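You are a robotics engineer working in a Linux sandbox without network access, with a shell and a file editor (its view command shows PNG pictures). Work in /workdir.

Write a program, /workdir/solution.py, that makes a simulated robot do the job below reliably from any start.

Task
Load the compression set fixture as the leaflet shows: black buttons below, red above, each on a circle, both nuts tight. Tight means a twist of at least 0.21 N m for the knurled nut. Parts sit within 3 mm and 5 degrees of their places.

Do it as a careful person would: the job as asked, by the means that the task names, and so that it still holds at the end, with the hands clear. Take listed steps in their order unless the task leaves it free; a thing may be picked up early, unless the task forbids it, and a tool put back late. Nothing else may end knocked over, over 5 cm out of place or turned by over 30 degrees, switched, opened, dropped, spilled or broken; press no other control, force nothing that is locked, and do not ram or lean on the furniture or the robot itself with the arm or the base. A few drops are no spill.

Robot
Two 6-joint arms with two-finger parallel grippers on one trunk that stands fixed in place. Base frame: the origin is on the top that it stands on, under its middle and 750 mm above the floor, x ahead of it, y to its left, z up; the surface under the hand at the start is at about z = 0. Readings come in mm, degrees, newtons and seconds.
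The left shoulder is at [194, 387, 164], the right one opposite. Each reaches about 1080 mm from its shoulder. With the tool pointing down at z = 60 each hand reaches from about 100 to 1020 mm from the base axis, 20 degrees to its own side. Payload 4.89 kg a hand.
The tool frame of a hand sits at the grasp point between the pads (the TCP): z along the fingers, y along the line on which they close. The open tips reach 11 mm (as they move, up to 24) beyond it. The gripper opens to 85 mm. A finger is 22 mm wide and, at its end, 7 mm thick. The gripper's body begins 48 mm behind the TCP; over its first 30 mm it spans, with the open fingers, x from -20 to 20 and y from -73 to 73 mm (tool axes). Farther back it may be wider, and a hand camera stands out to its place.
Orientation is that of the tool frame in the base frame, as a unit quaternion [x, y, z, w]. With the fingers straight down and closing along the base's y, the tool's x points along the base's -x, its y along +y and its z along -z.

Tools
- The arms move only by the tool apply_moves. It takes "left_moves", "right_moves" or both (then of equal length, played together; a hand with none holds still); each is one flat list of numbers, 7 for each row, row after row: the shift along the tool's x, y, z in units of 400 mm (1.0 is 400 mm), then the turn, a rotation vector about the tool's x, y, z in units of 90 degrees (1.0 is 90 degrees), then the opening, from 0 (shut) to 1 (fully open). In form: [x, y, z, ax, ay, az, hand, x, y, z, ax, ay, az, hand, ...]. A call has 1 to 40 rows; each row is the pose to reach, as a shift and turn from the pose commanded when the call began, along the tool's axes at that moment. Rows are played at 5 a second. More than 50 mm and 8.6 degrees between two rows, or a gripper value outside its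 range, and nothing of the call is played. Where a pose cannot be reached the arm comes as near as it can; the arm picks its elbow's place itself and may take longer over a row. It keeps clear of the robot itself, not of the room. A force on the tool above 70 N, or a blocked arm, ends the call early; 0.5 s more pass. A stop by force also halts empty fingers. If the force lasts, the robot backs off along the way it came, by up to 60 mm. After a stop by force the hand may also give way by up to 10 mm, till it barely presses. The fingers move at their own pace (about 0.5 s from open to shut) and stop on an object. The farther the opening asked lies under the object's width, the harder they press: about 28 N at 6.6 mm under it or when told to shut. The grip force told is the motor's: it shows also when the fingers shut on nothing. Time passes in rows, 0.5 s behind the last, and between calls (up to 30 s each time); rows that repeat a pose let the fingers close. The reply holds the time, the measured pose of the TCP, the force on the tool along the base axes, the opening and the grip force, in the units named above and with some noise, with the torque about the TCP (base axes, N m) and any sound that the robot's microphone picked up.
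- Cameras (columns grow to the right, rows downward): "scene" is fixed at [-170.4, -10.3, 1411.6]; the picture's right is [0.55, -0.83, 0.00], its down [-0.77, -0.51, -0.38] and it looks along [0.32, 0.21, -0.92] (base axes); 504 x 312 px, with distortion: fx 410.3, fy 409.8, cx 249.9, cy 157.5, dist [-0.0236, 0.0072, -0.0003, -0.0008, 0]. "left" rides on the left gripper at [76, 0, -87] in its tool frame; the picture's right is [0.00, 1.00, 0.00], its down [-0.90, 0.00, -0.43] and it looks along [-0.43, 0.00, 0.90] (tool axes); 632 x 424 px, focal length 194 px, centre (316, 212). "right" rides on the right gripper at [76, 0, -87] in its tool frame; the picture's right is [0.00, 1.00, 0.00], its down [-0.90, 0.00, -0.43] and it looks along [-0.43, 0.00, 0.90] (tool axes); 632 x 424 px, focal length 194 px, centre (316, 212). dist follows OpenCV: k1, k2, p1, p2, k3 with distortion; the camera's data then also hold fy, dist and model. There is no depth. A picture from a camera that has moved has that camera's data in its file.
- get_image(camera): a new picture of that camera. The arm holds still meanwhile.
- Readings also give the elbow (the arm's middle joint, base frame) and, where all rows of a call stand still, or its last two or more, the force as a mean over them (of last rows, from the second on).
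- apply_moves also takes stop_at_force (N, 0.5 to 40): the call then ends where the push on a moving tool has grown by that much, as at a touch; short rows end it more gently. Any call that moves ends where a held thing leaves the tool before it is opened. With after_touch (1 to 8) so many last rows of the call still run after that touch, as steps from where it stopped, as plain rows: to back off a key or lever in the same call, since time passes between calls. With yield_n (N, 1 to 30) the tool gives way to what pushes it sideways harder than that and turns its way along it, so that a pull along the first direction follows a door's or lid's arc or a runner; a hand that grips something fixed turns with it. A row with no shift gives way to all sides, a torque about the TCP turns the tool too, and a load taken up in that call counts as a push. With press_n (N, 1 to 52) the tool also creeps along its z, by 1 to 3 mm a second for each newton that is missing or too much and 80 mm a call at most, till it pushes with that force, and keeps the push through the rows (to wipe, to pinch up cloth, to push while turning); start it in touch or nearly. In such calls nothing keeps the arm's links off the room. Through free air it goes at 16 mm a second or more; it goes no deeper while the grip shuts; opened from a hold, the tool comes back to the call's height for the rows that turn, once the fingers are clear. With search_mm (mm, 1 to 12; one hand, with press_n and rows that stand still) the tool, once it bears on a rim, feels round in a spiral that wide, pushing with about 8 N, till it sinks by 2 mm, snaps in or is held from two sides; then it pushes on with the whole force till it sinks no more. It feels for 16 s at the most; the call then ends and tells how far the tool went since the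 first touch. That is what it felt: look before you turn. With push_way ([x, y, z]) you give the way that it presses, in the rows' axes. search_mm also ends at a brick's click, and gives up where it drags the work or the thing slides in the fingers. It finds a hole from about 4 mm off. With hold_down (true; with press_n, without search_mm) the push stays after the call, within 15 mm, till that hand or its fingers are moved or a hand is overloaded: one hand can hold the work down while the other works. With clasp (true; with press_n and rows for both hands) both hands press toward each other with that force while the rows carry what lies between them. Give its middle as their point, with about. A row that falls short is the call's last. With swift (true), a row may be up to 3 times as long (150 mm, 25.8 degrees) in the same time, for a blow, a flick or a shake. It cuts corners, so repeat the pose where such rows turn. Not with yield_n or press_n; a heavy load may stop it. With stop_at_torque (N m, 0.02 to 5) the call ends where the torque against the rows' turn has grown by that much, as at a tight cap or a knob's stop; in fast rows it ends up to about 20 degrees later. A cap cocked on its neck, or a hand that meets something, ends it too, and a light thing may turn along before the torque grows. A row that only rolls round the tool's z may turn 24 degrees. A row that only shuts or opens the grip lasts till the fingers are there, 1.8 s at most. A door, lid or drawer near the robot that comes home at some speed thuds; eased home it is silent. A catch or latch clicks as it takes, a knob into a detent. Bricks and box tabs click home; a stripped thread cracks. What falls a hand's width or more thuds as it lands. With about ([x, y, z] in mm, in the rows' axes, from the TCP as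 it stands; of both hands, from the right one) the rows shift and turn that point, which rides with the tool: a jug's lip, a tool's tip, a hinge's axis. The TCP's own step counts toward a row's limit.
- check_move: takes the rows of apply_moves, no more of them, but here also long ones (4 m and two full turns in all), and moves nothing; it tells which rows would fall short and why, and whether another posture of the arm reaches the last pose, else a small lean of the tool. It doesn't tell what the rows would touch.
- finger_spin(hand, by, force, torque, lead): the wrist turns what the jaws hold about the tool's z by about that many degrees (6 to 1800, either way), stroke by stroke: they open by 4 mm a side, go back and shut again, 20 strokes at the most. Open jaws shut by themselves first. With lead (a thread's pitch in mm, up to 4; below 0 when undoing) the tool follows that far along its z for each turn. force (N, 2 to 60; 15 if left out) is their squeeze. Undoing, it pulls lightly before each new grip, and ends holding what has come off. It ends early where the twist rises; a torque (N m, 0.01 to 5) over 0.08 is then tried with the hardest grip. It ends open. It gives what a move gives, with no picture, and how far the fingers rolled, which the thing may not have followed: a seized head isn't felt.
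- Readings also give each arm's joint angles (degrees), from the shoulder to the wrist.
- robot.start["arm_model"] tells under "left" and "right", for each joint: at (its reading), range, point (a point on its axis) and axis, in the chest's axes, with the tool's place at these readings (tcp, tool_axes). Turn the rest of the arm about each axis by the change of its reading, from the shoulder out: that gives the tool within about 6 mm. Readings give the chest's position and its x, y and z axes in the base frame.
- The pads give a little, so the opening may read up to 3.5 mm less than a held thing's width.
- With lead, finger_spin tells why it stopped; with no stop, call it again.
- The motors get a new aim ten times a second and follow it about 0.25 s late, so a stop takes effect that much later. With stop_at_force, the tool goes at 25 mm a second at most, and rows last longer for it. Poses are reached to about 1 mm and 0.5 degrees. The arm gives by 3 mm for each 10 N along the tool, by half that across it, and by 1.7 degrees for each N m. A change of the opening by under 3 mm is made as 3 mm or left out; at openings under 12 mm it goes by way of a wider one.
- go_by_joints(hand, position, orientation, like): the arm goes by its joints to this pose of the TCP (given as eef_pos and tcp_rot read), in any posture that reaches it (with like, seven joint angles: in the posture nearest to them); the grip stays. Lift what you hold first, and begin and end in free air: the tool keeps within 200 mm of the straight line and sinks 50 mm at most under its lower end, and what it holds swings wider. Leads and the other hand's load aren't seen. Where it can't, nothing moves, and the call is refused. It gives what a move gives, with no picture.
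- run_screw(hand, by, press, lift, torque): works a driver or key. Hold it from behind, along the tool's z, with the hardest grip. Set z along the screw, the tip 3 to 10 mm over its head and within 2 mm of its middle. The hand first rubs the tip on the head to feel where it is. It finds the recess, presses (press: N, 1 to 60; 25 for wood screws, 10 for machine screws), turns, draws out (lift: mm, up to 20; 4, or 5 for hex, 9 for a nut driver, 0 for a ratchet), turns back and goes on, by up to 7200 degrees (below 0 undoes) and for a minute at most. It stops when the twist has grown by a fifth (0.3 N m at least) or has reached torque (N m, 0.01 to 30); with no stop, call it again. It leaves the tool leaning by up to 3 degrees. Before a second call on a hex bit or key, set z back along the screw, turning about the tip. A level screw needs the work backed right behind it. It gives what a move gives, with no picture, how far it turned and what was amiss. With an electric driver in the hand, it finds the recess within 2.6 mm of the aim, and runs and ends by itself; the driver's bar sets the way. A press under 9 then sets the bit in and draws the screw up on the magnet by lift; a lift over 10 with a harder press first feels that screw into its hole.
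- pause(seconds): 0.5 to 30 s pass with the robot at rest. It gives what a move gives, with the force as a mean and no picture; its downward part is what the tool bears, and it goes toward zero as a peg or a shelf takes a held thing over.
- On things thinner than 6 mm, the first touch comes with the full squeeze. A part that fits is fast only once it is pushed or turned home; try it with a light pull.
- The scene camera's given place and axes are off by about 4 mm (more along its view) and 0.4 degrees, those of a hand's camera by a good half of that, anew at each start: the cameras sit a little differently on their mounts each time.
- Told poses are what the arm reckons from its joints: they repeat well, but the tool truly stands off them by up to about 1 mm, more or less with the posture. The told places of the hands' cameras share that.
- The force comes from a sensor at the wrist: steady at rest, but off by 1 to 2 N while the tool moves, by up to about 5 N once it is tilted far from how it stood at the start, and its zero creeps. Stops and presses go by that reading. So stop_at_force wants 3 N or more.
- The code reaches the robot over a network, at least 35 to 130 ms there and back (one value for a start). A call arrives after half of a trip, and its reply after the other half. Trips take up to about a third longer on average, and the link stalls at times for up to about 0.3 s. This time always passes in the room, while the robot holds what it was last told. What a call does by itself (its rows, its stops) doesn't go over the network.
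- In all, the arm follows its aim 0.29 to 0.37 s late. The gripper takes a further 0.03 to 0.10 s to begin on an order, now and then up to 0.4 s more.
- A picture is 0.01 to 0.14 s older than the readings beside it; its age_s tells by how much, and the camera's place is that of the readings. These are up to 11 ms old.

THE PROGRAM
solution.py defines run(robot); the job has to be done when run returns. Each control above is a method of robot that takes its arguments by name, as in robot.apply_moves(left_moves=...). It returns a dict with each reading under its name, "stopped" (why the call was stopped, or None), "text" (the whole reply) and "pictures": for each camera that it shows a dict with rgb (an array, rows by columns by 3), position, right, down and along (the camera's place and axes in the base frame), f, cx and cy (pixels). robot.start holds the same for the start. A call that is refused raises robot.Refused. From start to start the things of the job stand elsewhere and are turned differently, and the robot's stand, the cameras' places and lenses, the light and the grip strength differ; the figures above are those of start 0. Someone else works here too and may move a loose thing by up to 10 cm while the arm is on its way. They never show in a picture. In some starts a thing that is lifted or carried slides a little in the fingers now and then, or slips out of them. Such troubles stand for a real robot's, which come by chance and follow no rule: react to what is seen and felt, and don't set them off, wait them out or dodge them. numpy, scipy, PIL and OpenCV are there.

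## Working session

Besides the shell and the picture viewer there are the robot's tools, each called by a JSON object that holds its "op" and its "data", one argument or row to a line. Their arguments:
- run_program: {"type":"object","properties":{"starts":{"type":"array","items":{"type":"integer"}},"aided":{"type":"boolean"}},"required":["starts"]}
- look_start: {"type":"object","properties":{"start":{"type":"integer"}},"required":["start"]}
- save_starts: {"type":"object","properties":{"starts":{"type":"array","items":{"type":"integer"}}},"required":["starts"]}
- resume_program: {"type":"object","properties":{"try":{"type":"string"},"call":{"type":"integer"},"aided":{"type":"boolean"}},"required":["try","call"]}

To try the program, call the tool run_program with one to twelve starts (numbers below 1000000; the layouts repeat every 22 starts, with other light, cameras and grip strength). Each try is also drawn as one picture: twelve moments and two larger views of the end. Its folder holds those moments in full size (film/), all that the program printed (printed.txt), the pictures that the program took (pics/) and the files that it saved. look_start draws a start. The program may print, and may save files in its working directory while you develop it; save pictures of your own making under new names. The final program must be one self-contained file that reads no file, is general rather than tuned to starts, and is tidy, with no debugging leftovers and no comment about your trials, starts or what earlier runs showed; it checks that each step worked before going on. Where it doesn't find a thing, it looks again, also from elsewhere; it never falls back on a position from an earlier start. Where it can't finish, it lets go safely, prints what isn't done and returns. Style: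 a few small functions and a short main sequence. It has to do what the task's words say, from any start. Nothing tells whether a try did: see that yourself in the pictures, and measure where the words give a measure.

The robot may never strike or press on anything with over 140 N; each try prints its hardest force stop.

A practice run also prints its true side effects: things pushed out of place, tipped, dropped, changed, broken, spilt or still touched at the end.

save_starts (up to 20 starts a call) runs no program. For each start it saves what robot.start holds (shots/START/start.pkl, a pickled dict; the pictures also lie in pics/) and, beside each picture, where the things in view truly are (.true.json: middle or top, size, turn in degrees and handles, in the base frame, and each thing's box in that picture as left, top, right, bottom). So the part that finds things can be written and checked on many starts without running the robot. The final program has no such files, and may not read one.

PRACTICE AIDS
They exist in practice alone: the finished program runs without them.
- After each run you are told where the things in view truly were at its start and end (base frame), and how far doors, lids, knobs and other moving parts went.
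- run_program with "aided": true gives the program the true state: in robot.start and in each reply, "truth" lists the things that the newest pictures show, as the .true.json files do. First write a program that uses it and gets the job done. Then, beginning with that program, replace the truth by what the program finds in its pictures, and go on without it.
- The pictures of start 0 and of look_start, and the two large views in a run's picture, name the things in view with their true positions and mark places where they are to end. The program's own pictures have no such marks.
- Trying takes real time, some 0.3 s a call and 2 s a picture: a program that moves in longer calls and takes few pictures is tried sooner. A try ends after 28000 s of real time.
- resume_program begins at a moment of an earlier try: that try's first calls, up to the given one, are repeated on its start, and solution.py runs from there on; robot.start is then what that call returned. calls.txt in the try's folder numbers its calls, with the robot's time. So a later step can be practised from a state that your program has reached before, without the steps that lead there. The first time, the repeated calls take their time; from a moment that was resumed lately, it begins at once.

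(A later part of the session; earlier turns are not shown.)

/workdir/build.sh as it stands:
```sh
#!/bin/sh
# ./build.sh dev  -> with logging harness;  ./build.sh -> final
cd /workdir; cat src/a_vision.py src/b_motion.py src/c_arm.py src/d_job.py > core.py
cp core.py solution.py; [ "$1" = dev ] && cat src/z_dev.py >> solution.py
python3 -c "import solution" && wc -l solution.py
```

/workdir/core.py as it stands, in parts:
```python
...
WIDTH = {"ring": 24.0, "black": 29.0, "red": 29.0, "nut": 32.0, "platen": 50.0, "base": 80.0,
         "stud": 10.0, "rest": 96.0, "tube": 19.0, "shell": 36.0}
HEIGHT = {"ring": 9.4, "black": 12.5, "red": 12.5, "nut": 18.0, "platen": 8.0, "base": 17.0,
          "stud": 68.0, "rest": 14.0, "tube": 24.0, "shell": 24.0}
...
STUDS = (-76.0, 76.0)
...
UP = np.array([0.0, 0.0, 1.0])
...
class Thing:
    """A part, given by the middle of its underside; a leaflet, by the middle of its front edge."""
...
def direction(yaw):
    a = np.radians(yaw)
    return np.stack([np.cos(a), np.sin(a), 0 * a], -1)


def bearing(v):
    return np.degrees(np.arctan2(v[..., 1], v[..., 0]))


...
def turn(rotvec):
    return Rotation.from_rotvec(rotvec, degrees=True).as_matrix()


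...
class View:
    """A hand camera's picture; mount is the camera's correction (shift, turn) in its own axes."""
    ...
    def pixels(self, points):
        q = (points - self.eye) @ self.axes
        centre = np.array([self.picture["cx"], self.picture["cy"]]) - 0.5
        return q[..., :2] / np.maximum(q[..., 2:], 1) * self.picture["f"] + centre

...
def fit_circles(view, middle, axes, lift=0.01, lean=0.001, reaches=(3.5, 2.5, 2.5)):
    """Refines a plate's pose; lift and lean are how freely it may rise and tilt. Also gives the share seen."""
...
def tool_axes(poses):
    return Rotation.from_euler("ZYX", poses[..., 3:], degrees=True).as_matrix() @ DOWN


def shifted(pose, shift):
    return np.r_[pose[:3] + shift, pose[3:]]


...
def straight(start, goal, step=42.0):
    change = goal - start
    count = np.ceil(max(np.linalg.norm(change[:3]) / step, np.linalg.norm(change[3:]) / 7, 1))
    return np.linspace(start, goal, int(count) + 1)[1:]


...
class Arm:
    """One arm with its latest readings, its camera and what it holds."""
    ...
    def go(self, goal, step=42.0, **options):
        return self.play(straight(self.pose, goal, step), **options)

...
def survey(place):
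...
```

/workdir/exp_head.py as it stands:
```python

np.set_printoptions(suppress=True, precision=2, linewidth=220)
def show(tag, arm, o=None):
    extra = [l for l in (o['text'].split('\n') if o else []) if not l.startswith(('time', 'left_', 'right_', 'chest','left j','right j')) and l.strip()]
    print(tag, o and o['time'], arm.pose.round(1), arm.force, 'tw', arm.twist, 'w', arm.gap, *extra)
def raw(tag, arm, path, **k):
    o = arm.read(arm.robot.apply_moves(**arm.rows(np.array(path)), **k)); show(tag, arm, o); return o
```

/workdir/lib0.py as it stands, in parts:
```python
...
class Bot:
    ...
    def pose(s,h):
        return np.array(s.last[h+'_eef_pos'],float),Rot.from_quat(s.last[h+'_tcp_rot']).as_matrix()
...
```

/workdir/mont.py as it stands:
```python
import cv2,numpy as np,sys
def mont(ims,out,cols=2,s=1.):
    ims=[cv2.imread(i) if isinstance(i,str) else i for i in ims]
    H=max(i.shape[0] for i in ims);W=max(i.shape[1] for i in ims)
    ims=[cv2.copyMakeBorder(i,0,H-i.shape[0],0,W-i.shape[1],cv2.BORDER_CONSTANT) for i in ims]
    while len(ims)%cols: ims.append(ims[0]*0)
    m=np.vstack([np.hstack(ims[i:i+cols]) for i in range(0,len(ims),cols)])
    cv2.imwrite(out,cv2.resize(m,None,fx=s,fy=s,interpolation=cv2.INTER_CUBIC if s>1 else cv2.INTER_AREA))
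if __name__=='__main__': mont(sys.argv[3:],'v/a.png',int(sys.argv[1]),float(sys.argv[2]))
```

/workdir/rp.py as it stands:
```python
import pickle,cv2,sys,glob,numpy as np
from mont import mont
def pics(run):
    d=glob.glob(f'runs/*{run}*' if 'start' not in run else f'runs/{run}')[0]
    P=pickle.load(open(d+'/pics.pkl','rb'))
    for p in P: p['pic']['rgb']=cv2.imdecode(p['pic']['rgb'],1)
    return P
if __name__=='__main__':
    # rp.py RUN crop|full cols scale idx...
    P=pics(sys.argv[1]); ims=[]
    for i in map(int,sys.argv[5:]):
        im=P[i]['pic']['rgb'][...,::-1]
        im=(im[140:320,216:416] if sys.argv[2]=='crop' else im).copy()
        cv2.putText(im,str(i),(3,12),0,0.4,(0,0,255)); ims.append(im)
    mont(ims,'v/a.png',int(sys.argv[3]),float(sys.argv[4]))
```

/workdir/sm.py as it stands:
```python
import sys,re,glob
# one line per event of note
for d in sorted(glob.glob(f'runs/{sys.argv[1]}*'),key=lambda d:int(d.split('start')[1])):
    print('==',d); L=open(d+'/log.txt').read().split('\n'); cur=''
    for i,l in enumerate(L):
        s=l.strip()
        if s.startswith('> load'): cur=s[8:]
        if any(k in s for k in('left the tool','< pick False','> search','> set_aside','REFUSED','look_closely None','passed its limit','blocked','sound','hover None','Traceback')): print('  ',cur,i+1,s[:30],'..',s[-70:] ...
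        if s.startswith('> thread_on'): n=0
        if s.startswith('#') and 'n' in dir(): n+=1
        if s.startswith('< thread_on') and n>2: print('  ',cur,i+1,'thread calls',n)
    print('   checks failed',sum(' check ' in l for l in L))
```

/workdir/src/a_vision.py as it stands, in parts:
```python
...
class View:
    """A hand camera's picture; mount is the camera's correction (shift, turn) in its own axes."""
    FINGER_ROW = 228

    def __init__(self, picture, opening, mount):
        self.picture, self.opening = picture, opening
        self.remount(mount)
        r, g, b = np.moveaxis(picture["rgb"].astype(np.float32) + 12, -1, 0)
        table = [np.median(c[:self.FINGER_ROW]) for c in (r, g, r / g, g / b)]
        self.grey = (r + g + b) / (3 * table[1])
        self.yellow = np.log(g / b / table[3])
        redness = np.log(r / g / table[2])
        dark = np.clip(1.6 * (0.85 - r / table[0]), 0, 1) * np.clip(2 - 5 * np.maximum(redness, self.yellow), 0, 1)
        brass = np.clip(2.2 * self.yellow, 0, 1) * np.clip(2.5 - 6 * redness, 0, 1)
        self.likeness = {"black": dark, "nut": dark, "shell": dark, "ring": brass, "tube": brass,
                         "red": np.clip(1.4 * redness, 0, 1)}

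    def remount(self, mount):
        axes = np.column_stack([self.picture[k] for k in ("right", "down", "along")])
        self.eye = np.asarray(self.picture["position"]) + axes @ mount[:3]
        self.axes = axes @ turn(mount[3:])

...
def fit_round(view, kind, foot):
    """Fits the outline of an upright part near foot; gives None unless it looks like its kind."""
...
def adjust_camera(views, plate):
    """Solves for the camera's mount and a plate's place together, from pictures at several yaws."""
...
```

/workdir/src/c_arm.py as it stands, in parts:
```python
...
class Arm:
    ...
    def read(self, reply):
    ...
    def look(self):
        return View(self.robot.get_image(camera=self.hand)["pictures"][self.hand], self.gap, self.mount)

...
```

```bash
cd /workdir && cat > t5.py <<'EOF'
from core import *
from rp import pics
import sys
np.set_printoptions(suppress=True,precision=2,linewidth=200)
for s in sys.argv[1:]:
    P=pics('009_start'+s); M={p['hand']:p['mount'] for p in P}; B={p['hand']:p['base'] for p in P}
    print('==',s,M)
    for i,p in enumerate(P):
        names=[n for n,_ in p['stack']]
        if 'calibrate' in names or ('put' in names and p['loaded']<2):
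            v=View(p['pic'],p['gap'],M[p['hand']]); b=Thing(**B[p['hand']])
            m,a,sup=fit_circles(v,b.top,turn(b.yaw*UP)); m2,a2,sup2=fit_circles(v,b.top,turn(b.yaw*UP),lift=5)
            print(i,p['hand'],names[-1],p['pose'][:4].round(),m[:2],round(bearing(a[:,0]),2),round(sup,2),'| free z',m2, 'age',p['pic'].get('age_s'))
EOF
python3 t5.py 10 21
```

```text
== 10 {'left': array([ 0.28,  0.47, -3.93,  0.05, -0.05, -0.  ]), 'right': array([-2.41,  0.01, -0.34,  0.01,  0.1 ,  0.12])}
8 right calibrate [290. 246. 200.  60.] [290.03 244.43] 89.84 1.0 | free z [290.   244.39  17.17] age 0.109
9 right calibrate [290. 246. 125. -75.] [289.98 244.24] 89.8 0.99 | free z [290.01 244.18  16.78] age 0.118
10 right calibrate [289. 247. 125.  15.] [289.89 244.29] 89.75 1.0 | free z [289.82 244.27  17.18] age 0.122
11 right calibrate [289. 247. 125. 105.] [290.08 244.38] 89.83 0.99 | free z [290.1  244.32  17.19] age 0.114
12 right calibrate [290. 246. 125. 195.] [290.01 244.11] 89.9 1.0 | free z [290.03 244.12  17.06] age 0.13
13 right calibrate [290. 246. 200. 195.] [290.16 244.56] 89.82 0.99 | free z [290.16 244.56  16.99] age 0.141
14 left calibrate [288. 245. 202. -10.] [289.9  247.04] 89.71 0.99 | free z [289.89 247.04  17.05] age 0.125
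15 left calibrate [ 290.  245.  125. -145.] [290.09 246.89] 89.73 0.96 | free z [290.1  246.9   17.03] age 0.107
16 left calibrate [290. 244. 125. -55.] [289.93 246.85] 89.67 1.0 | free z [289.92 246.87  17.08] age 0.136
17 left calibrate [290. 244. 125.  35.] [289.91 246.89] 89.66 1.0 | free z [289.97 246.93  16.77] age 0.132
18 left calibrate [290. 244. 125. 125.] [289.92 246.98] 89.71 1.0 | free z [289.91 246.99  16.97] age 0.118
19 left calibrate [290. 244. 200. 125.] [289.98 247.08] 89.7 0.99 | free z [289.98 247.08  17.  ] age 0.119
22 left put [289. 172. 122. -31.] [290.53 246.65] 89.63 1.0 | free z [290.36 246.56  17.51] age 0.108
23 left put [289. 172. 102. -30.] [290.55 246.68] 89.66 1.0 | free z [290.45 246.62  17.27] age 0.127
24 left put [288. 171. 122. -30.] [290.27 246.82] 89.49 1.0 | free z [290.11 246.73  17.44] age 0.128
31 left put [290. 324. 122.  60.] [289.25 246.87] 89.55 1.0 | free z [289.26 246.86  16.95] age 0.111
32 left put [291. 323. 102.  60.] [289.24 247.03] 89.53 1.0 | free z [289.29 247.01  16.77] age 0.106
33 left put [289. 320. 123.  60.] [289.3  246.93] 89.56 1.0 | free z [289.32 246.92  16.86] age 0.133
== 21 {'left': array([-0.75,  0.42,  1.77,  0.04, -0.03,  0.03]), 'right': array([ 2.21, -1.63, -1.83,  0.02,  0.05, -0.05])}
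8 right calibrate [293. 243. 199.  59.] [290.6  245.57] 89.8 0.99 | free z [290.61 245.59  16.89] age 0.043
9 right calibrate [293. 244. 125. -75.] [290.93 245.57] 89.83 0.98 | free z [290.92 245.59  17.07] age 0.041
10 right calibrate [293. 244. 125.  15.] [290.85 245.61] 89.79 1.0 | free z [290.92 245.63  16.79] age 0.019
11 right calibrate [293. 244. 125. 104.] [291.03 245.81] 89.83 1.0 | free z [291.04 245.78  17.12] age 0.04
12 right calibrate [293. 244. 125. 195.] [291.04 245.56] 89.8 1.0 | free z [291.08 245.57  17.08] age 0.028
13 right calibrate [293. 243. 201. 195.] [290.68 245.79] 89.69 0.98 | free z [290.71 245.8   17.1 ] age 0.037
14 left calibrate [291. 246. 203.  -9.] [289.09 243.62] 90.07 1.0 | free z [289.17 243.61  16.71] age 0.044
15 left calibrate [ 291.  246.  125. -144.] [289.09 243.83] 90.03 1.0 | free z [289.1  243.84  17.04] age 0.023
16 left calibrate [291. 246. 125. -55.] [289.21 243.93] 90.05 1.0 | free z [289.19 243.96  17.08] age 0.037
17 left calibrate [291. 245. 125.  36.] [289.18 243.8 ] 90.07 1.0 | free z [289.22 243.83  16.86] age 0.028
18 left calibrate [291. 246. 125. 125.] [289.18 243.81] 90.05 0.99 | free z [289.22 243.75  17.21] age 0.02
19 left calibrate [290. 246. 200. 125.] [288.94 243.72] 90.06 0.98 | free z [288.98 243.69  17.19] age 0.018
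22 left put [290. 168. 122. -30.] [289.06 243.85] 90.11 1.0 | free z [289.2  243.95  16.56] age 0.034
23 left put [289. 167. 102. -30.] [289.04 243.89] 90.09 1.0 | free z [289.14 243.96  16.72] age 0.038
24 left put [288. 169. 123. -30.] [288.84 243.66] 90.11 1.0 | free z [288.96 243.74  16.62] age 0.037
27 left put [288. 319. 122.  60.] [289.17 243.78] 90.02 1.0 | free z [289.17 243.78  17.01] age 0.041
28 left put [288. 319. 102.  60.] [289.07 243.61] 90.01 1.0 | free z [289.09 243.6   16.89] age 0.045
29 left put [287. 319. 122.  60.] [289.09 243.8 ] 90.07 1.0 | free z [289.08 243.81  17.08] age 0.026
```

```bash
cd /workdir && cat > t6.py <<'EOF'
from core import *
from rp import pics
from mont import mont
import sys
np.set_printoptions(suppress=True,precision=2,linewidth=200)
def overlay(p,S=6,box=(276,356,180,280)):
    v=View(p['pic'],p['gap'],p['mount']); b=Thing(**p['base'])
    im=cv2.resize(p['pic']['rgb'][box[2]:box[3],box[0]:box[1],::-1],None,fx=S,fy=S,interpolation=cv2.INTER_CUBIC)
    def dots(X,c):
        for u in (v.pixels(X)-[box[0],box[2]]+.5)*S-.5: cv2.circle(im,tuple(np.round(u).astype(int).tolist()),1,c,-1)
    ring=direction(np.arange(0,360,10))
    for at in STUDS:
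        for z in (17,68): dots(b.foot+at*direction(b.yaw)+z*UP+5*ring,(0,0,255))
    if p['held']:
        k,f,a=p['held']; F=p['pose'][:3]+tool_axes(p['pose'])@f
        for z,r in((0,WIDTH[k]/2),(HEIGHT[k],WIDTH[k]/2),(HEIGHT[k],5.5)): dots(F+z*UP+r*ring,(0,255,0))
        print(k,f)
    return im
if __name__=='__main__':
    ims=[]
    for s,ids in (('10',(21,22,23,31,32)),('21',(22,23,28))):
        P=pics('009_start'+s); ims+=[overlay(P[i],4) for i in ids]
    mont(ims,'v/a.png',4)
EOF
python3 t6.py; sed -n '/load  (ring,-76.00,17/,/< load/p' runs/009_start10/log.txt | cut -c1-200 | head -32
```

```text
ring [-0.11 -0.26 25.5 ]
ring [-0.11 -0.26 25.5 ]
ring [-0.11 -0.26 25.5 ]
ring [ 0.47  0.38 25.9 ]
ring [ 0.47  0.38 25.9 ]
ring [ 0.2   0.38 25.7 ]
ring [ 0.2   0.38 25.7 ]
ring [-0.38 -0.16 25.6 ]
> load  (ring,-76.00,17.00)
  > hover  left list69
    #73 t113 l24  [450.8, 247.7, 106.0] [0.1 0.  0. ] F [0.4, 0.2, 0.6] T [-0.05, 0.08, 0.04] w 34.3 0.1
  < hover [450.92 247.51  25.47  -0.     0.     0.  ]
  > pick  left ring[450.92 247.51   0.  ]y0.0 [450.92 247.51  25.47  -0.     0.     0.  ]
    > look_closely  left ring[450.92 247.51   0.  ]y0.0
      #74 pic 20
    < look_closely ring[452.91 244.94   0.  ]y0.0
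    #75 t115 l4  [453.5, 244.6, 51.0] [0.1 0.  0. ] F [0.3, 0.4, 1.3] T [-0.05, 0.05, 0.04] w 34.3 0.0
    #76 t117 l8 {'stop_at_force': 8} [452.8, 245.2, 25.5] [-0.3  0.   0. ] F [0.0, -0.1, 0.5] T [0.01, 0.02, 0.01] w 34.3 0.1
    #77 t119 l4  [452.8, 245.2, 25.5] [-0.3  0.   0. ] F [-0.2, 0.0, 0.5] T [-0.01, 0.0, 0.01] w 24.2 29.4
    #78 pic 21
    #79 t120 l4  [452.9, 244.7, 105.6] [0.2 0.  0. ] F [0.2, 0.3, -0.1] T [-0.05, 0.04, 0.0] w 24.2 28.9
  < pick True
  > hover  left list22
    #81 t123 l9  [289.2, 171.8, 122.0] [-30.6  -0.3  -0.1] F [0.4, 0.2, 0.3] T [-0.01, 0.1, 0.01] w 24.2 28.9
  < hover [289.55 171.22  42.5  -30.33   0.     0.  ]
  > put  left ring[289.51 170.94  17.  ]y89.7 [289.55 171.22  42.5  -30.33   0.     0.  ]
    #82 pic 22
    #83 t124 l3  [289.4, 171.7, 101.7] [-30.1   0.3   0.1] F [0.6, -0.2, 0.4] T [0.03, 0.1, 0.05] w 24.2 29.2
    #84 pic 23
    > thread_on left [289.55 171.22  93.5  -30.33   0.     0.  ]
      #85 t126 l3  [289.6, 170.3, 95.5] [-30.6  -0.1  -0.1] F [0.1, -0.2, 0.4] T [0.03, 0.05, 0.01] w 24.2 29.5
      #86 t128 l11 {'stop_at_force': 5} [289.9, 170.4, 91.9] [-30.3  -0.3   0.1] F [0.8, -1.4, 1.1] T [0.05, 0.06, 0.01] w 24.2 29.3 stopped in row 8 (left hand): force; the commanded pose now lies on
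      #87 t129 l7 {'stop_at_force': 5} [289.9, 170.3, 92.1] [-30.3   0.2   0.2] F [1.3, -1.7, 0.7] T [0.06, 0.08, 0.01] w 24.2 28.4 stopped in row 4 (left hand): force; the commanded pose now lies on 
      #88 t130 l3  [290.0, 171.7, 95.4] [-30.3   0.2   0.2] F [0.5, 0.0, 0.1] T [-0.01, 0.08, 0.01] w 24.2 29.1
      #89 t132 l10 {'stop_at_force': 5} [289.5, 171.7, 92.8] [-30.3  -0.1  -0.2] F [0.8, -0.4, 1.2] T [0.02, 0.06, 0.01] w 24.2 29.0 stopped in row 6 (left hand): force; the commanded pose now lies on
      #90 t134 l3  [290.9, 171.7, 96.0] [-30.3  -0.1  -0.2] F [0.5, -0.5, 0.1] T [0.06, 0.08, 0.02] w 24.2 29.5
      #91 t135 l11 {'stop_at_force': 5} [291.4, 171.2, 92.7] [-30.3  -0.1   0.3] F [0.5, -0.3, 0.6] T [0.01, 0.06, 0.02] w 24.2 28.5 stopped in row 7 (left hand): force; the commanded pose now lies on
      #92 t137 l3  [289.7, 172.6, 95.7] [-30.3  -0.1  -0.2] F [0.7, -0.2, 0.4] T [0.03, 0.11, 0.02] w 24.2 29.2
      #93 t139 l11 {'stop_at_force': 5} [289.6, 172.5, 92.6] [-30.3  -0.1  -0.2] F [0.3, -1.0, 1.1] T [0.1, 0.02, 0.03] w 24.2 29.0 stopped in row 7 (left hand): force; the commanded pose now lies on 
      #94 t140 l8 {'stop_at_force': 5} [290.5, 172.1, 92.9] [-30.7  -0.2   0.3] F [0.2, -0.8, 1.2] T [0.07, 0.02, 0.02] w 24.2 28.5 stopped in row 4 (left hand): force; the commanded pose now lies on 
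```

View /workdir/v/a.png

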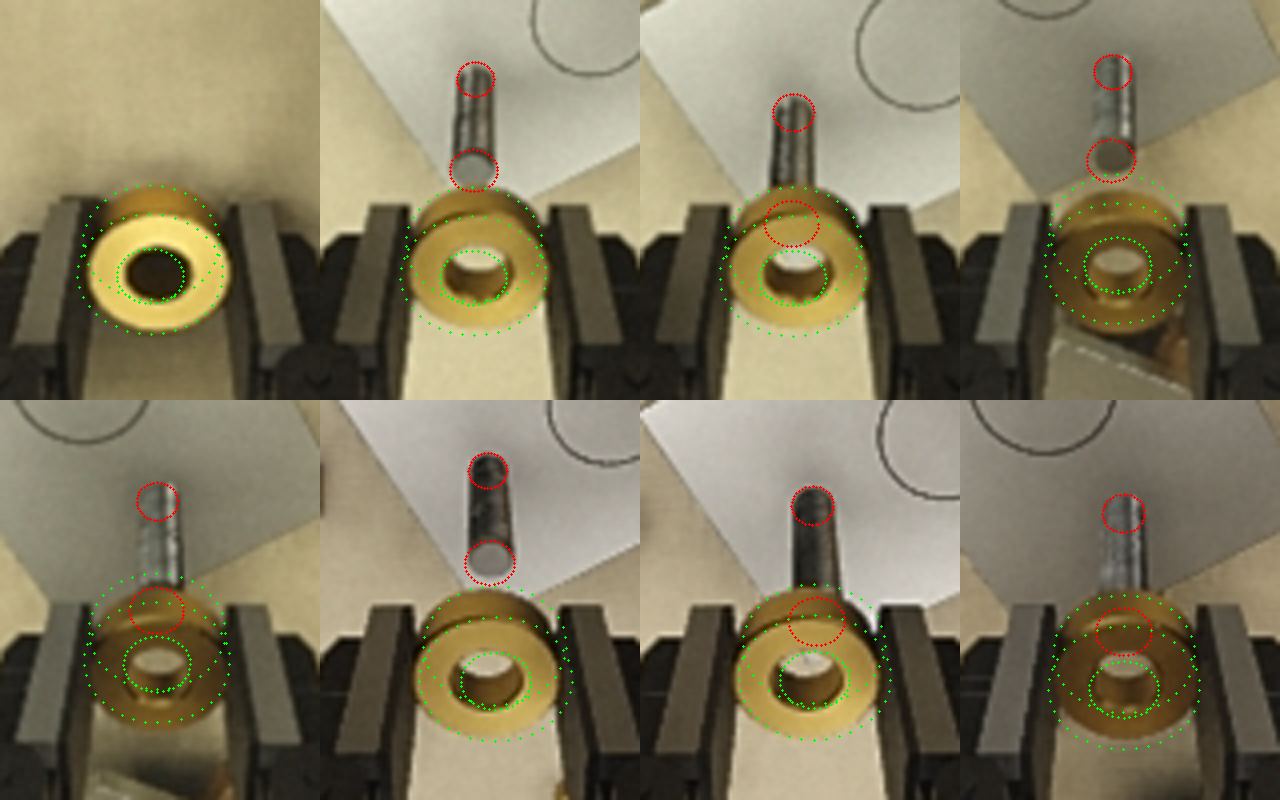

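```bash
cd /workdir && cat > t7.py <<'EOF'
from core import *
from rp import pics
import sys
np.set_printoptions(suppress=True,precision=2,linewidth=200)
P=pics('009_start'+sys.argv[1])
for i,p in list(enumerate(P))[8:int(sys.argv[2])]:
    A=tool_axes(p['pose']); d=np.array(p['pic']['position'])-p['pose'][:3]
    C=np.column_stack([p['pic'][k] for k in('right','down','along')])
    print(i,p['hand'],p['pose'][:4].round(),d@A,'world',d-A@[76,0,-87],(A.T@C).ravel().round(4)[[0,2,4,5,6]]*100)
EOF
python3 t7.py 10 36
```

```text
8 right [290. 246. 200.  60.] [ 76.89   0.11 -87.51] world [-0.54 -0.71  0.51] [ -0.18 -43.19  -0.15  -0.12   0.05]
9 right [290. 246. 125. -75.] [ 74.88  -0.97 -87.52] world [-0.65 -1.33  0.52] [ -0.08 -43.02  -0.02  -0.15   0.12]
10 right [289. 247. 125.  15.] [ 76.74  -0.87 -87.53] world [-0.49 -1.03  0.52] [ -0.3  -43.05  -0.31  -0.05  -0.08]
11 right [289. 247. 125. 105.] [ 76.69   0.97 -87.42] world [-0.75 -0.92  0.42] [ -0.08 -43.09  -0.04  -0.09   0.06]
12 right [290. 246. 125. 195.] [ 74.6    1.12 -87.5 ] world [-1.07 -1.44  0.5 ] [ -0.11 -43.01  -0.1   -0.02  -0.03]
13 right [290. 246. 200. 195.] [ 74.99   0.81 -87.7 ] world [-0.77 -1.04  0.7 ] [ -0.15 -43.    -0.13  -0.04  -0.01]
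14 left [288. 245. 202. -10.] [ 76.35   1.07 -85.57] world [-0.15  1.11 -1.43] [ -0.16 -43.09  -0.16  -0.04  -0.02]
15 left [ 290.  245.  125. -145.] [ 76.35  -1.2  -85.42] world [-0.41  1.2  -1.57] [  0.01 -43.17  -0.05   0.1   -0.11]
16 left [290. 244. 125. -55.] [ 76.95   0.3  -85.47] world [-0.31  0.95 -1.53] [ -0.08 -43.12  -0.1    0.04  -0.09]
17 left [290. 244. 125.  35.] [ 75.32   1.14 -85.26] world [-0.1   1.32 -1.75] [ -0.12 -43.13  -0.14  -0.01  -0.05]
18 left [290. 244. 125. 125.] [ 74.4   -0.03 -85.47] world [-0.9   1.32 -1.53] [ -0.21 -43.13  -0.11  -0.27   0.2 ]
19 left [290. 244. 200. 125.] [ 74.46  -0.48 -85.33] world [-0.51  1.53 -1.67] [ -0.1  -43.06  -0.07  -0.09   0.06]
20 left [451. 248. 106.   0.] [ 76.     1.35 -85.3 ] world [-0.    1.35 -1.7 ] [ -0.08 -43.07  -0.08  -0.02  -0.03]
21 left [453. 245.  26.  -0.] [ 75.91   1.24 -85.5 ] world [ 0.1   1.24 -1.5 ] [ -0.16 -42.97  -0.16  -0.03  -0.04]
22 left [289. 172. 122. -31.] [ 76.13   0.8  -85.64] world [ 0.31  0.75 -1.37] [ -0.08 -42.85  -0.04  -0.1    0.07]
23 left [289. 172. 102. -30.] [ 76.1    0.87 -85.37] world [ 0.34  0.81 -1.63] [ -0.03 -42.89   0.    -0.07   0.07]
24 left [288. 171. 122. -30.] [ 76.61   0.7  -85.41] world [-0.18  0.92 -1.58] [ -0.09 -43.08  -0.15   0.11  -0.17]
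25 left [314.  47. 106. -45.] [ 76.78   1.05 -85.16] world [ 0.18  1.29 -1.84] [ -0.16 -43.01  -0.2    0.03  -0.1 ]
26 left [315.  48.  25. -45.] [ 76.76   0.86 -85.54] world [ 0.06  1.14 -1.46] [ -0.07 -42.99  -0.06  -0.07   0.04]
27 left [314.  48. 106. -45.] [ 76.9    0.52 -85.48] world [-0.27  1.   -1.52] [ -0.09 -42.92  -0.11   0.02  -0.07]
28 left [314.  48. 105. -45.] [ 76.62   0.52 -85.18] world [-0.07  0.8  -1.82] [ -0.07 -42.91  -0.08   0.02  -0.06]
29 left [309. 104. 106. -60.] [ 76.85   0.27 -85.25] world [-0.19  0.88 -1.74] [ -0.12 -42.99  -0.12  -0.03  -0.03]
30 left [308. 105.  26. -60.] [ 77.19   0.49 -85.14] world [-0.18  1.26 -1.87] [ -0.11 -43.09  -0.09  -0.06   0.  ]
31 left [290. 324. 122.  60.] [ 74.71   0.83 -85.47] world [-0.07  1.53 -1.53] [ -0.26 -43.04  -0.22  -0.15   0.04]
32 left [291. 323. 102.  60.] [ 74.54   0.93 -85.57] world [-0.07  1.73 -1.43] [ -0.28 -43.03  -0.24  -0.15   0.03]
33 left [289. 320. 123.  60.] [ 74.54   1.   -85.37] world [-0.14  1.77 -1.63] [ -0.19 -43.12  -0.1   -0.2    0.14]
34 left [408. 184. 105. -15.] [ 76.23   1.02 -85.43] world [ 0.04  1.05 -1.57] [ -0.25 -43.11  -0.22  -0.12   0.01]
35 left [407. 185.  26. -15.] [ 76.11   0.92 -85.48] world [ 0.13  0.93 -1.52] [ -0.01 -43.03  -0.04   0.04  -0.05]
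```

```bash
cd /workdir
python3 - <<'EOF'
s=open('src/a_vision.py').read()
s=s.replace('''    """A hand camera's picture; mount is the camera's correction (shift, turn) in its own axes."""
    FINGER_ROW = 228

    def __init__(self, picture, opening, mount):
        self.picture, self.opening = picture, opening
''','''    """A hand camera's picture; mount is the camera's correction (shift, turn) in its own axes.

    The camera's place is reckoned from the TCP, so that what it sees shares the arm's own error.
    """
    FINGER_ROW, FROM_TCP = 228, np.array([0.0, -31.2, -111.2])

    def __init__(self, picture, tcp, opening, mount):
        self.picture, self.tcp, self.opening = picture, tcp, opening
''').replace('np.asarray(self.picture["position"]) + axes @ mount[:3]','self.tcp + axes @ (self.FROM_TCP + mount[:3])')
open('src/a_vision.py','w').write(s)
s=open('src/c_arm.py').read()
s=s.replace('''        return View(self.robot.get_image(camera=self.hand)["pictures"][self.hand], self.gap, self.mount)''','''        picture = self.robot.get_image(camera=self.hand)["pictures"][self.hand]
        return View(picture, self.pose[:3], self.gap, self.mount)''')
open('src/c_arm.py','w').write(s)
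EOF
./build.sh dev
cat >> rp.py <<'EOF'
def recal(run):
    """pictures of a run with mount/base redone by the present code; p['view'], p['B']"""
    import core
    P=pics(run); M={};B={}
    for h in('left','right'):
        C=[p for p in P if p['hand']==h and 'calibrate' in [n for n,_ in p['stack']]]
        r=C and core.adjust_camera([core.View(p['pic'],p['pose'][:3],p['gap'],np.zeros(6)) for p in C],core.Thing(**C[0]['base']))
        M[h],B[h]=r if r else (np.zeros(6),None)
    for p in P:
        p['mount']=M[p['hand']]; p['B']=B[p['hand']]; p['names']=[n for n,_ in p['stack']]
    return P
def view(p):
    import core
    return core.View(p['pic'],p['pose'][:3],p['gap'],p['mount'])
EOF
cat > t5.py <<'EOF'
from core import *
from rp import *
from ds import survey
np.set_printoptions(suppress=True,precision=2,linewidth=200)
o=[]
for s in range(22):
    for h in('left','right'):
        o.append(np.mean([(np.array(d['pic']['position'])-d['pos'])@np.column_stack([d['pic'][k] for k in('right','down','along')]) for d in survey(s) if d['hand']==h],0))
print(np.mean(o,0),np.std(o,0))
for s in (0,2,10,16,21):
    P=recal(f'009_start{s}'); print(s,{p['hand']:(p['mount'],p['B'].foot[:2],round(p['B'].yaw,2)) for p in P})
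    for i,p in enumerate(P):
        if 'put' in p['names'] and p['loaded']<2 and p['held']:
            v=view(p); b=p['B']; m,a,sup=fit_circles(v,b.top,turn(b.yaw*UP))
            A=tool_axes(p['pose']); r=fit_round(v,'ring',p['pose'][:3]+A@p['held'][1])
            print('   ',i,p['hand'],p['pose'][:4].round(),m[:2]-b.foot[:2],round(bearing(a[:,0])-b.yaw,2),r and (r.foot-p['pose'][:3])@A)
EOF
python3 t5.py
```

```text
938 solution.py
[  -0.04  -31.1  -110.71] [0.71 0.88 0.87]
0 {'left': (array([-0.1 , -0.11,  1.46, -0.12,  0.07,  0.03]), array([289.99, 245.22]), np.float64(90.25)), 'right': (array([ 1.2 ,  1.01, -1.98, -0.1 , -0.02, -0.05]), array([289.95, 245.12]), np.float64(90.07))}
    22 left [292. 169. 122. -30.] [-0.15  0.19] 0.02 None
    23 left [290. 168. 101. -30.] [-0.16  0.1 ] -0.0 None
    27 left [289. 320. 122.  60.] [ 0.09 -0.16] -0.05 None
    28 left [290. 320. 101.  60.] [ 0.41 -0.29] -0.01 None
2 {'left': (array([ 3.14, -1.08,  0.37,  0.03,  0.08, -0.06]), array([289.92, 244.66]), np.float64(-90.08)), 'right': (array([-0.82, -0.28,  0.29, -0.05, -0.07, -0.01]), array([290.95, 245.  ]), np.float64(-90.32))}
    22 left [290. 322. 122.  60.] [ 0.03 -0.11] -0.01 None
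    23 left [289. 320. 101.  60.] [-0.02  0.12] -0.01 None
    27 left [289. 170. 123. -30.] [-0.13  0.13] 0.0 None
    28 left [289. 170. 102. -30.] [-0.12  0.15] 0.06 None
10 {'left': (array([ 0.54,  0.23, -2.47,  0.07, -0.13, -0.07]), array([290.32, 245.74]), np.float64(89.75)), 'right': (array([-2.41,  0.24, -0.67, -0.07,  0.08,  0.1 ]), array([290.69, 245.45]), np.float64(89.83))}
    22 left [289. 172. 122. -31.] [ 0.35 -0.04] -0.06 None
    23 left [289. 172. 102. -30.] [ 0.37 -0.  ] -0.04 None
    31 left [290. 324. 122.  60.] [-0.93 -0.02] -0.16 None
    32 left [291. 323. 102.  60.] [-0.99 -0.01] -0.18 None
16 {'left': (array([ 0.23, -0.87,  3.58, -0.04,  0.05, -0.01]), array([290.19, 245.11]), np.float64(90.04)), 'right': (array([ 3.41,  1.68, -0.76, -0.2 ,  0.15, -0.06]), array([289.18, 244.72]), np.float64(90.14))}
    22 left [289. 170. 123. -30.] [-0.12  0.01] 0.02 None
    23 left [290. 170. 103. -30.] [0.05 0.04] -0.01 None
    27 left [289. 323. 122.  60.] [ 0.24 -0.09] 0.04 None
    28 left [289. 323. 101.  60.] [ 0.47 -0.12] 0.01 None
21 {'left': (array([-1.06,  0.38,  3.24,  0.09,  0.04,  0.05]), array([289.87, 244.77]), np.float64(90.05)), 'right': (array([ 2.18, -0.87, -2.15,  0.07,  0.04, -0.04]), array([289.9 , 245.37]), np.float64(89.8))}
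    22 left [290. 168. 122. -30.] [0.18 0.19] 0.03 None
    23 left [289. 167. 102. -30.] [-0.09 -0.03] 0.01 None
    27 left [288. 319. 122.  60.] [-0.   0.2] -0.02 None
    28 left [288. 319. 102.  60.] [-0.02 -0.04] -0.02 None
```

```bash
cd /workdir && cat > t8.py <<'EOF'
from core import *
from rp import *
np.set_printoptions(suppress=True,precision=2,linewidth=200)
ims=[]
for s in (0,2,10,16,21):
    P=recal(f'009_start{s}'); print(s)
    for i,p in enumerate(P):
        if p['held'] and p['held'][0]=='platen':
            v=view(p); A=tool_axes(p['pose']); m=p['pose'][:3]+A@p['held'][1]; a=A@p['held'][2]; m=m+8*a[:,2]
            m2,a2,sup=fit_circles(v,m,a,lift=5,lean=5,reaches=(7,5,3,2.5,2.5))
            print('  ',i,p['hand'],p['names'][-1],p['pose'][2:5].round(),(m2-p['pose'][:3])@A,Rotation.from_matrix(A.T@a2@a.T@A).as_rotvec(degrees=True),round(sup,2),p['gap'])
            if s==10: ims.append(p['pic']['rgb'][:,116:516,::-1].copy())
mont(ims,'v/a.png',4,0.9)
EOF
python3 t8.py
```

```text
0
   51 right pick [ 32. 108. -12.] [1.4  0.05 9.86] [-0.1  -0.06  0.03] 0.93 49.9
   54 right pick [ 32. 108. -12.] [ 1.46  0.05 10.18] [-0.   -0.18  0.06] 0.97 49.9
   55 right put [126.  90. -12.] [ 1.46  0.1  10.15] [-0.07 -0.29  0.13] 0.97 49.9
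   56 right put [125.   0. -12.] [ 1.49  0.07 10.17] [-0.12 -0.11  0.04] 0.96 49.9
   57 right put [ 94.  90. -12.] [ 1.5   0.06 10.16] [-0.1  -0.25  0.06] 0.96 49.9
   85 left pick [ 30. 107.   0.] [-0.84  0.38  8.3 ] [ 0.13 -0.   -0.04] 0.99 49.9
   86 left put [146. -90.  -0.] [-0.82  0.37  8.3 ] [ 0.16  0.21 -0.02] 0.99 49.9
   87 left put [147.   0.  -0.] [-0.84  0.4   8.3 ] [ 0.03  0.12 -0.01] 0.99 49.9
   88 left put [ 92. -90.   0.] [-0.85  0.35  8.34] [ 0.29  0.23 -0.02] 0.99 49.9
2
   50 left pick [30. 76.  0.] [ 0.29 -0.1   8.05] [ 0.09 -0.07  0.13] 0.99 50.2
   51 left put [126. -90.  -0.] [ 0.25 -0.09  8.06] [-0.04 -0.27  0.12] 0.99 50.2
   52 left put [126.  -1.  -0.] [ 0.26 -0.08  8.05] [ 0.01 -0.21  0.16] 0.99 50.2
   53 left put [ 92. -91.   0.] [ 0.27 -0.07  8.04] [-0.14 -0.26  0.04] 0.98 50.2
   81 left pick [30. 76. -0.] [-0.33 -0.11  8.39] [ 0.09 -0.1   0.03] 0.99 50.2
   82 left put [147. -90.  -0.] [-0.33 -0.08  8.36] [-0.1  -0.22  0.07] 0.99 50.2
   83 left put [147.  -0.  -0.] [-0.35 -0.09  8.4 ] [ 0.06 -0.24 -0.  ] 0.99 50.2
   84 left put [ 92. -90.  -0.] [-0.33 -0.06  8.37] [-0.14 -0.26  0.06] 0.99 50.2
10
   50 left pick [ 30. 123.   0.] [1.48 0.1  8.35] [ 0.08 -0.13  0.07] 0.98 49.9
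   53 left pick [ 30. 123.   0.] [1.34 0.09 8.42] [ 0.1  -0.12  0.1 ] 0.97 49.9
   54 left put [125. -90.   0.] [ 1.59  0.11 14.8 ] [ 0.13 -9.18  0.23] 0.32 49.9
   55 left put [124.  -0.   0.] [ 1.61  0.1  14.74] [ 0.21 -9.13  0.34] 0.32 49.9
   56 left put [ 94. -91.   0.] [ 1.5   0.02 15.09] [-2.03 -8.58  0.08] 0.32 49.9
   84 left pick [ 31. 122.   0.] [0.94 0.08 8.68] [ 0.03 -0.06  0.06] 0.99 49.9
   85 left put [147. -90.  -0.] [ 1.05  0.09 11.53] [0.21 0.01 0.25] 0.98 49.9
   86 left put [146.  -0.  -0.] [ 1.02  0.12 11.55] [ 0.07 -0.07  0.27] 0.98 49.9
   87 left put [ 92. -91.   0.] [ 1.04  0.1  11.55] [ 0.13 -0.09  0.31] 0.98 49.9
16
   46 left pick [ 31. 102.  -0.] [ 1.01 -0.34  8.7 ] [-0.17 -0.08 -0.08] 0.98 50.1
   47 left put [126. -90.  -0.] [ 1.02 -0.37  8.72] [-0.04 -0.04 -0.15] 0.99 50.1
   48 left put [126.  -0.   0.] [ 1.03 -0.36  8.72] [-0.17  0.02 -0.18] 0.98 50.1
   49 left put [ 92. -90.  -0.] [ 1.02 -0.37  8.71] [-0.03 -0.04 -0.23] 0.98 50.1
   77 left pick [ 30. 102.   1.] [ 0.57 -0.34  8.06] [-0.23 -0.07  0.  ] 0.99 50.1
   78 left put [146. -90.  -0.] [ 0.58 -0.34  8.07] [-0.11 -0.03 -0.08] 0.99 50.1
   79 left put [145.  -0.  -0.] [ 0.59 -0.35  8.06] [-0.12  0.08  0.09] 0.99 50.1
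   80 left put [ 92. -90.  -0.] [ 0.59 -0.35  8.05] [-0.12 -0.02  0.02] 0.99 50.1
21
   46 left pick [31. 89. -0.] [-1.11  0.05  9.06] [-0.1  -0.04 -0.05] 0.99 50.0
   47 left put [127. -90.  -0.] [-1.11  0.02  9.08] [ 0.01 -0.05  0.  ] 0.99 50.0
   48 left put [127.  -0.  -0.] [-1.08  0.05  9.08] [-0.27 -0.02  0.01] 0.98 50.0
   49 left put [ 94. -90.  -0.] [-1.08  0.03  9.09] [-0.15 -0.07 -0.04] 0.98 50.0
   77 left pick [30. 89.  0.] [-1.08  0.05  8.33] [-0.14  0.02 -0.03] 0.99 50.0
   78 left put [146. -90.   0.] [-1.09  0.03  8.35] [-0.03 -0.01  0.02] 1.0 50.0
   79 left put [146.  -0.   0.] [-1.08  0.05  8.38] [-0.16  0.   -0.04] 1.0 50.0
   80 left put [ 92. -90.  -0.] [-1.08  0.01  8.37] [-0.08 -0.03 -0.04] 1.0 50.0
```

View /workdir/v/a.png

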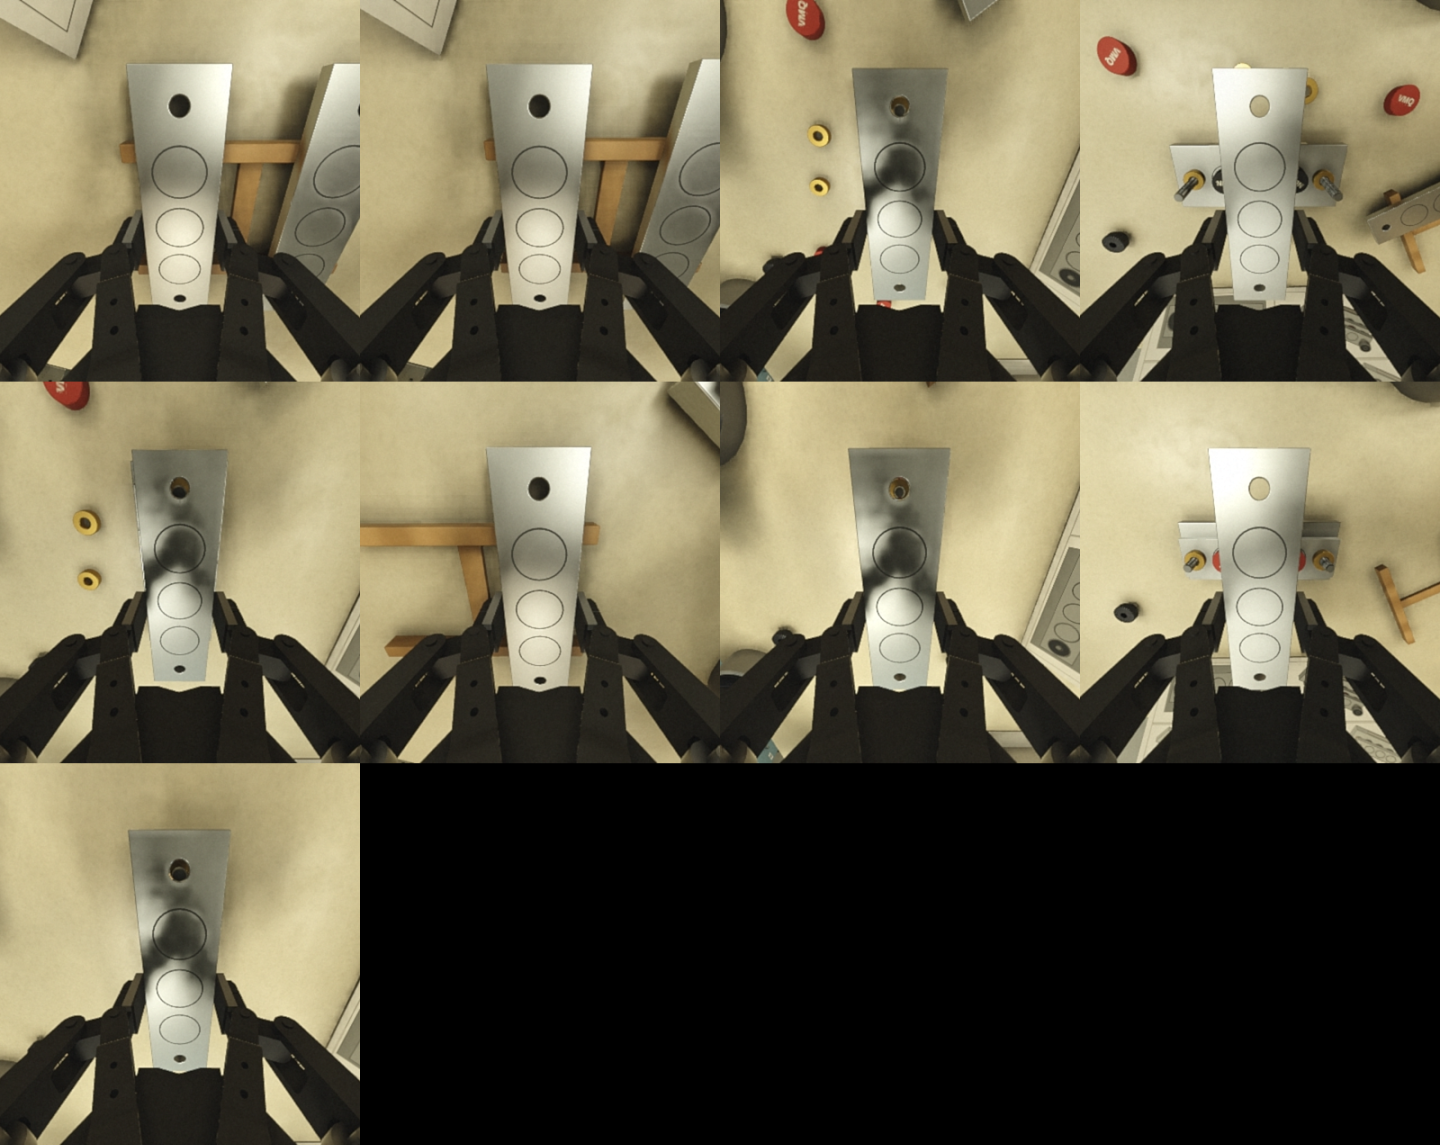

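```bash
cd /workdir; for s in 21 2; do tail -19 runs/009_start$s/log.txt | cut -c1-180; done
cat core.py exp_head.py > solution.py; cat >> solution.py <<'EOF'
def run(robot):
    arm = Arm(robot, 'right'); arm.opening = 24; p = arm.pose.copy(); show('start', arm)
    raw('down', arm, straight(p, shifted(p, [0,0,-16]), 1), stop_at_force=4)
    for k in range(4):
        o = arm.read(robot.finger_spin(hand='right', by=1080, lead=1.5, torque=0.3)); show('spin', arm, o)
        robot.get_image(camera='right')
EOF
```

```text
    #357 t563 l12  [263.1, 39.5, 105.1] [-45.3  -0.1   0. ] F [-0.3, 0.3, 0.6] T [-0.05, -0.05, 0.0] w 43.7 0.1
  < hover [264.07  39.12  24.97 -45.     0.     0.  ]
  > pick  left nut[264.07  39.12   0.  ]y0.0 [264.07  39.12  24.97 -45.     0.     0.  ]
    > look_closely  left nut[264.07  39.12   0.  ]y0.0
      #358 pic 82
    < look_closely nut[264.67  39.19   0.  ]y0.0
    #359 t565 l4  [265.0, 39.1, 50.9] [-44.8   0.    0.1] F [0.2, 0.7, 0.8] T [-0.1, 0.01, 0.01] w 43.7 0.0
    #360 t567 l8 {'stop_at_force': 8} [265.2, 39.3, 25.1] [-45.3   0.    0.1] F [0.3, -0.2, 1.1] T [0.02, 0.02, 0.0] w 43.7 0.2
    #361 t569 l4  [265.1, 39.2, 25.2] [-45.3   0.    0.1] F [0.1, -0.5, 1.3] T [0.01, 0.0, 0.0] w 31.4 18.4
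    #362 pic 83
    #363 t571 l4  [264.7, 39.3, 104.8] [-44.8   0.1   0.1] F [0.1, 0.1, -0.2] T [-0.02, 0.01, -0.02] w 31.4 18.0
  < pick True
  > hover  left list22
    #365 t574 l9  [289.8, 168.3, 162.7] [-30.4  -0.1  -0.2] F [0.5, -0.3, -0.3] T [0.02, 0.07, -0.02] w 31.4 18.3
  < hover [289.62 167.97  83.2  -29.95   0.     0.  ]
  > put  left nut[289.21 167.8   58.  ]y90.1 [289.62 167.97  83.2  -29.95   0.     0.  ]
    #366 pic 84
    #367 t575 l4  [289.8, 167.6, 101.2] [-29.9  -0.2  -0.3] F [-0.1, 0.4, 0.4] T [-0.07, -0.03, -0.01] w 31.4 18.0
    #368 pic 85
    #343 t506 l14  [418.1, 67.7, 104.3] [-29.9   0.3   0.1] F [0.0, -1.2, 0.8] T [0.15, -0.01, 0.04] w 43.7 0.0
  < hover [417.31  67.95  24.97 -30.     0.     0.  ]
  > pick  left nut[417.31  67.95   0.  ]y0.0 [417.31  67.95  24.97 -30.     0.     0.  ]
    > look_closely  left nut[417.31  67.95   0.  ]y0.0
      #344 pic 86
    < look_closely nut[417.85  66.96   0.  ]y0.0
    #345 t508 l4  [417.9, 68.0, 51.1] [-29.9  -0.4   0.1] F [-0.3, -0.3, 0.1] T [0.04, -0.05, 0.04] w 43.7 0.1
    #346 t510 l8 {'stop_at_force': 8} [418.1, 66.4, 24.8] [-29.9   0.3  -0.1] F [-0.8, -0.4, -0.4] T [0.05, -0.11, 0.02] w 43.7 0.0
    #347 t512 l4  [418.1, 66.4, 24.8] [-29.9   0.4   0. ] F [-0.6, -0.8, 0.1] T [0.1, -0.08, 0.03] w 31.2 30.7
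    #348 pic 87
    #349 t514 l4  [417.7, 67.2, 105.3] [-29.9   0.1  -0.3] F [-0.1, -0.7, -1.1] T [0.1, -0.02, 0.02] w 31.2 30.7
  < pick True
  > hover  left list22
    #351 t517 l13  [289.6, 320.4, 162.5] [-45.2   0.1   0.2] F [-0.7, -0.2, -1.0] T [0.04, -0.09, 0.01] w 31.2 30.4
  < hover [289.01 320.31  82.8  -45.07   0.     0.  ]
  > put  left nut[289.02 320.8   58.  ]y-90.1 [289.01 320.31  82.8  -45.07   0.     0.  ]
    #352 pic 88
    #353 t519 l4  [289.2, 320.4, 100.3] [-45.2  -0.5   0.1] F [-0.8, 0.1, -0.6] T [-0.03, -0.13, 0.02] w 31.2 31.0
    #354 pic 89
```

```bash
cd /workdir && cat core.py exp_head.py > solution.py; cat >> solution.py <<'EOF'
def run(robot):
    arm = Arm(robot, 'left'); arm.opening = 24; p = arm.pose.copy(); show('start', arm)
    p[:2] = 289.9, 168.8
    arm.go(shifted(p, [0,0,-5])); show('at', arm)
    raw('down', arm, straight(arm.pose, shifted(p, [0,0,-16]), 1), stop_at_force=4)
    for k in range(4):
        o = arm.read(robot.finger_spin(hand='left', by=1080, lead=1.5, torque=0.3)); show('spin', arm, o)
        robot.get_image(camera='left')
    arm.opening = 45; arm.go(shifted(arm.pose, [0,0,60]))
EOF
```

```text
(no output)
```

{"op": "resume_program", "data": {
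  "try": "009_start21",
  "call": 368
}}

```text
start 21: the program ran to its end; ended at 769 s after 11 calls; force stops 0; side effects: none; picture: runs/010_start21/film.png
truly, at the start (base frame, mm): fixture base middle [290.0, 245.0, 34.0], turned -90.0 degrees; set button middle [180.0, 77.0, 6.0], turned 99.0 degrees; set button middle [160.0, 313.0, 6.0], turned 48.0 degrees; set button middle [349.0, 85.0, 6.0], turned 3.0 degrees; spacer ring middle [468.0, 287.0, 5.0], turned -62.0 degrees; spacer ring middle [270.0, 112.0, 5.0], turned -146.0 degrees; platen middle [332.0, 507.0, 18.0], turned -91.0 degrees; set button middle [400.0, 238.0, 6.0], turned -35.0 degrees; set button middle [372.0, 311.0, 6.0], turned -149.0 degrees; set button middle [303.0, -52.0, 6.0], turned 47.0 degrees; spacer ring middle [271.0, 408.0, 5.0], turned -9.0 degrees; spacer ring middle [419.0, 136.0, 5.0], turned 64.0 degrees; platen middle [428.0, 506.0, 18.0], turned -91.0 degrees; knurled nut middle [265.0, 41.0, 9.0], turned -71.0 degrees; knurled nut middle [191.0, 448.0, 9.0], turned -137.0 degrees; leaflet middle [612.0, 197.0, 133.0], turned -90.0 degrees
truly, at the end (base frame, mm): fixture base middle [289.0, 245.0, 34.0], turned -91.0 degrees; platen middle [289.0, 245.0, 55.0], turned 89.0 degrees; platen middle [289.0, 245.0, 34.0], turned 89.0 degrees; knurled nut middle [288.0, 169.0, 66.0], turned -85.0 degrees; knurled nut middle [191.0, 448.0, 9.0], turned -137.0 degrees; leaflet middle [612.0, 197.0, 133.0], turned -90.0 degrees; inner tube middle [310.0, -129.0, 12.0], turned -90.0 degrees; outer shell middle [240.0, -129.0, 12.0], turned -90.0 degrees; guide pin middle [415.0, -326.0, 50.0], turned -90.0 degrees; rubber charge middle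 [380.0, -152.0, 6.0], turned -94.0 degrees; plate rest middle [379.0, 507.0, 7.0], turned -91.0 degrees; core pin middle [415.0, -378.0, 26.0], turned -90.0 degrees; inner tube middle [310.0, -197.0, 12.0], turned -90.0 degrees; outer shell middle [240.0, -197.0, 12.0], turned -90.0 degrees; leaflet middle [599.0, -460.0, 133.0], turned -90.0 degrees; rubber charge middle [380.0, -240.0, 6.0], turned -85.0 degrees
start None [289.8 167.5 101.5 -29.9  -0.1  -0.3] [-0.1  0.6  0.4] tw -0.01 w 31.4
at None [289.7 169.2  96.  -29.9  -0.1  -0.3] [-0.1  0.3  0.1] tw 0.0 w 31.4
down 578.7 [289.8 169.   91.7 -29.9  -0.2  -0.3] [0.6 0.7 1.2] tw -0.02 w 31.1 stopped in row 7 (left hand): the force on the tool changed by as much as was asked; the commanded pose now lies on the row's line, as far along as the tool got
spin 644.7 [ 288.9  168.8   87.8 -179.9   -0.5    0.1] [0.5 0.3 0.8] tw -0.01 w 47.4 fingers rolled: 1050.0 strokes: 7
spin 708.2 [ 288.7  168.6   83.1 -180.3   -0.3   -0.9] [0.8 0.8 0.7] tw 0.0 w 47.4 fingers rolled: 900.0 strokes: 6
spin 753.1 [288.3 168.6  81.5 -17.6   1.4   0.6] [0.5 0.6 0.9] tw 0.0 w 46.6 fingers rolled: 227.0 strokes: 5 stopped: the twist at the wrist rose to the torque asked for
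spin 767.6 [288.3 168.8  81.5  14.3   0.7   1.2] [0.8 0.8 0.5] tw 0.0 w 47.7 fingers rolled: 26.0 strokes: 2 stopped: the twist at the wrist rose to the torque asked for
```

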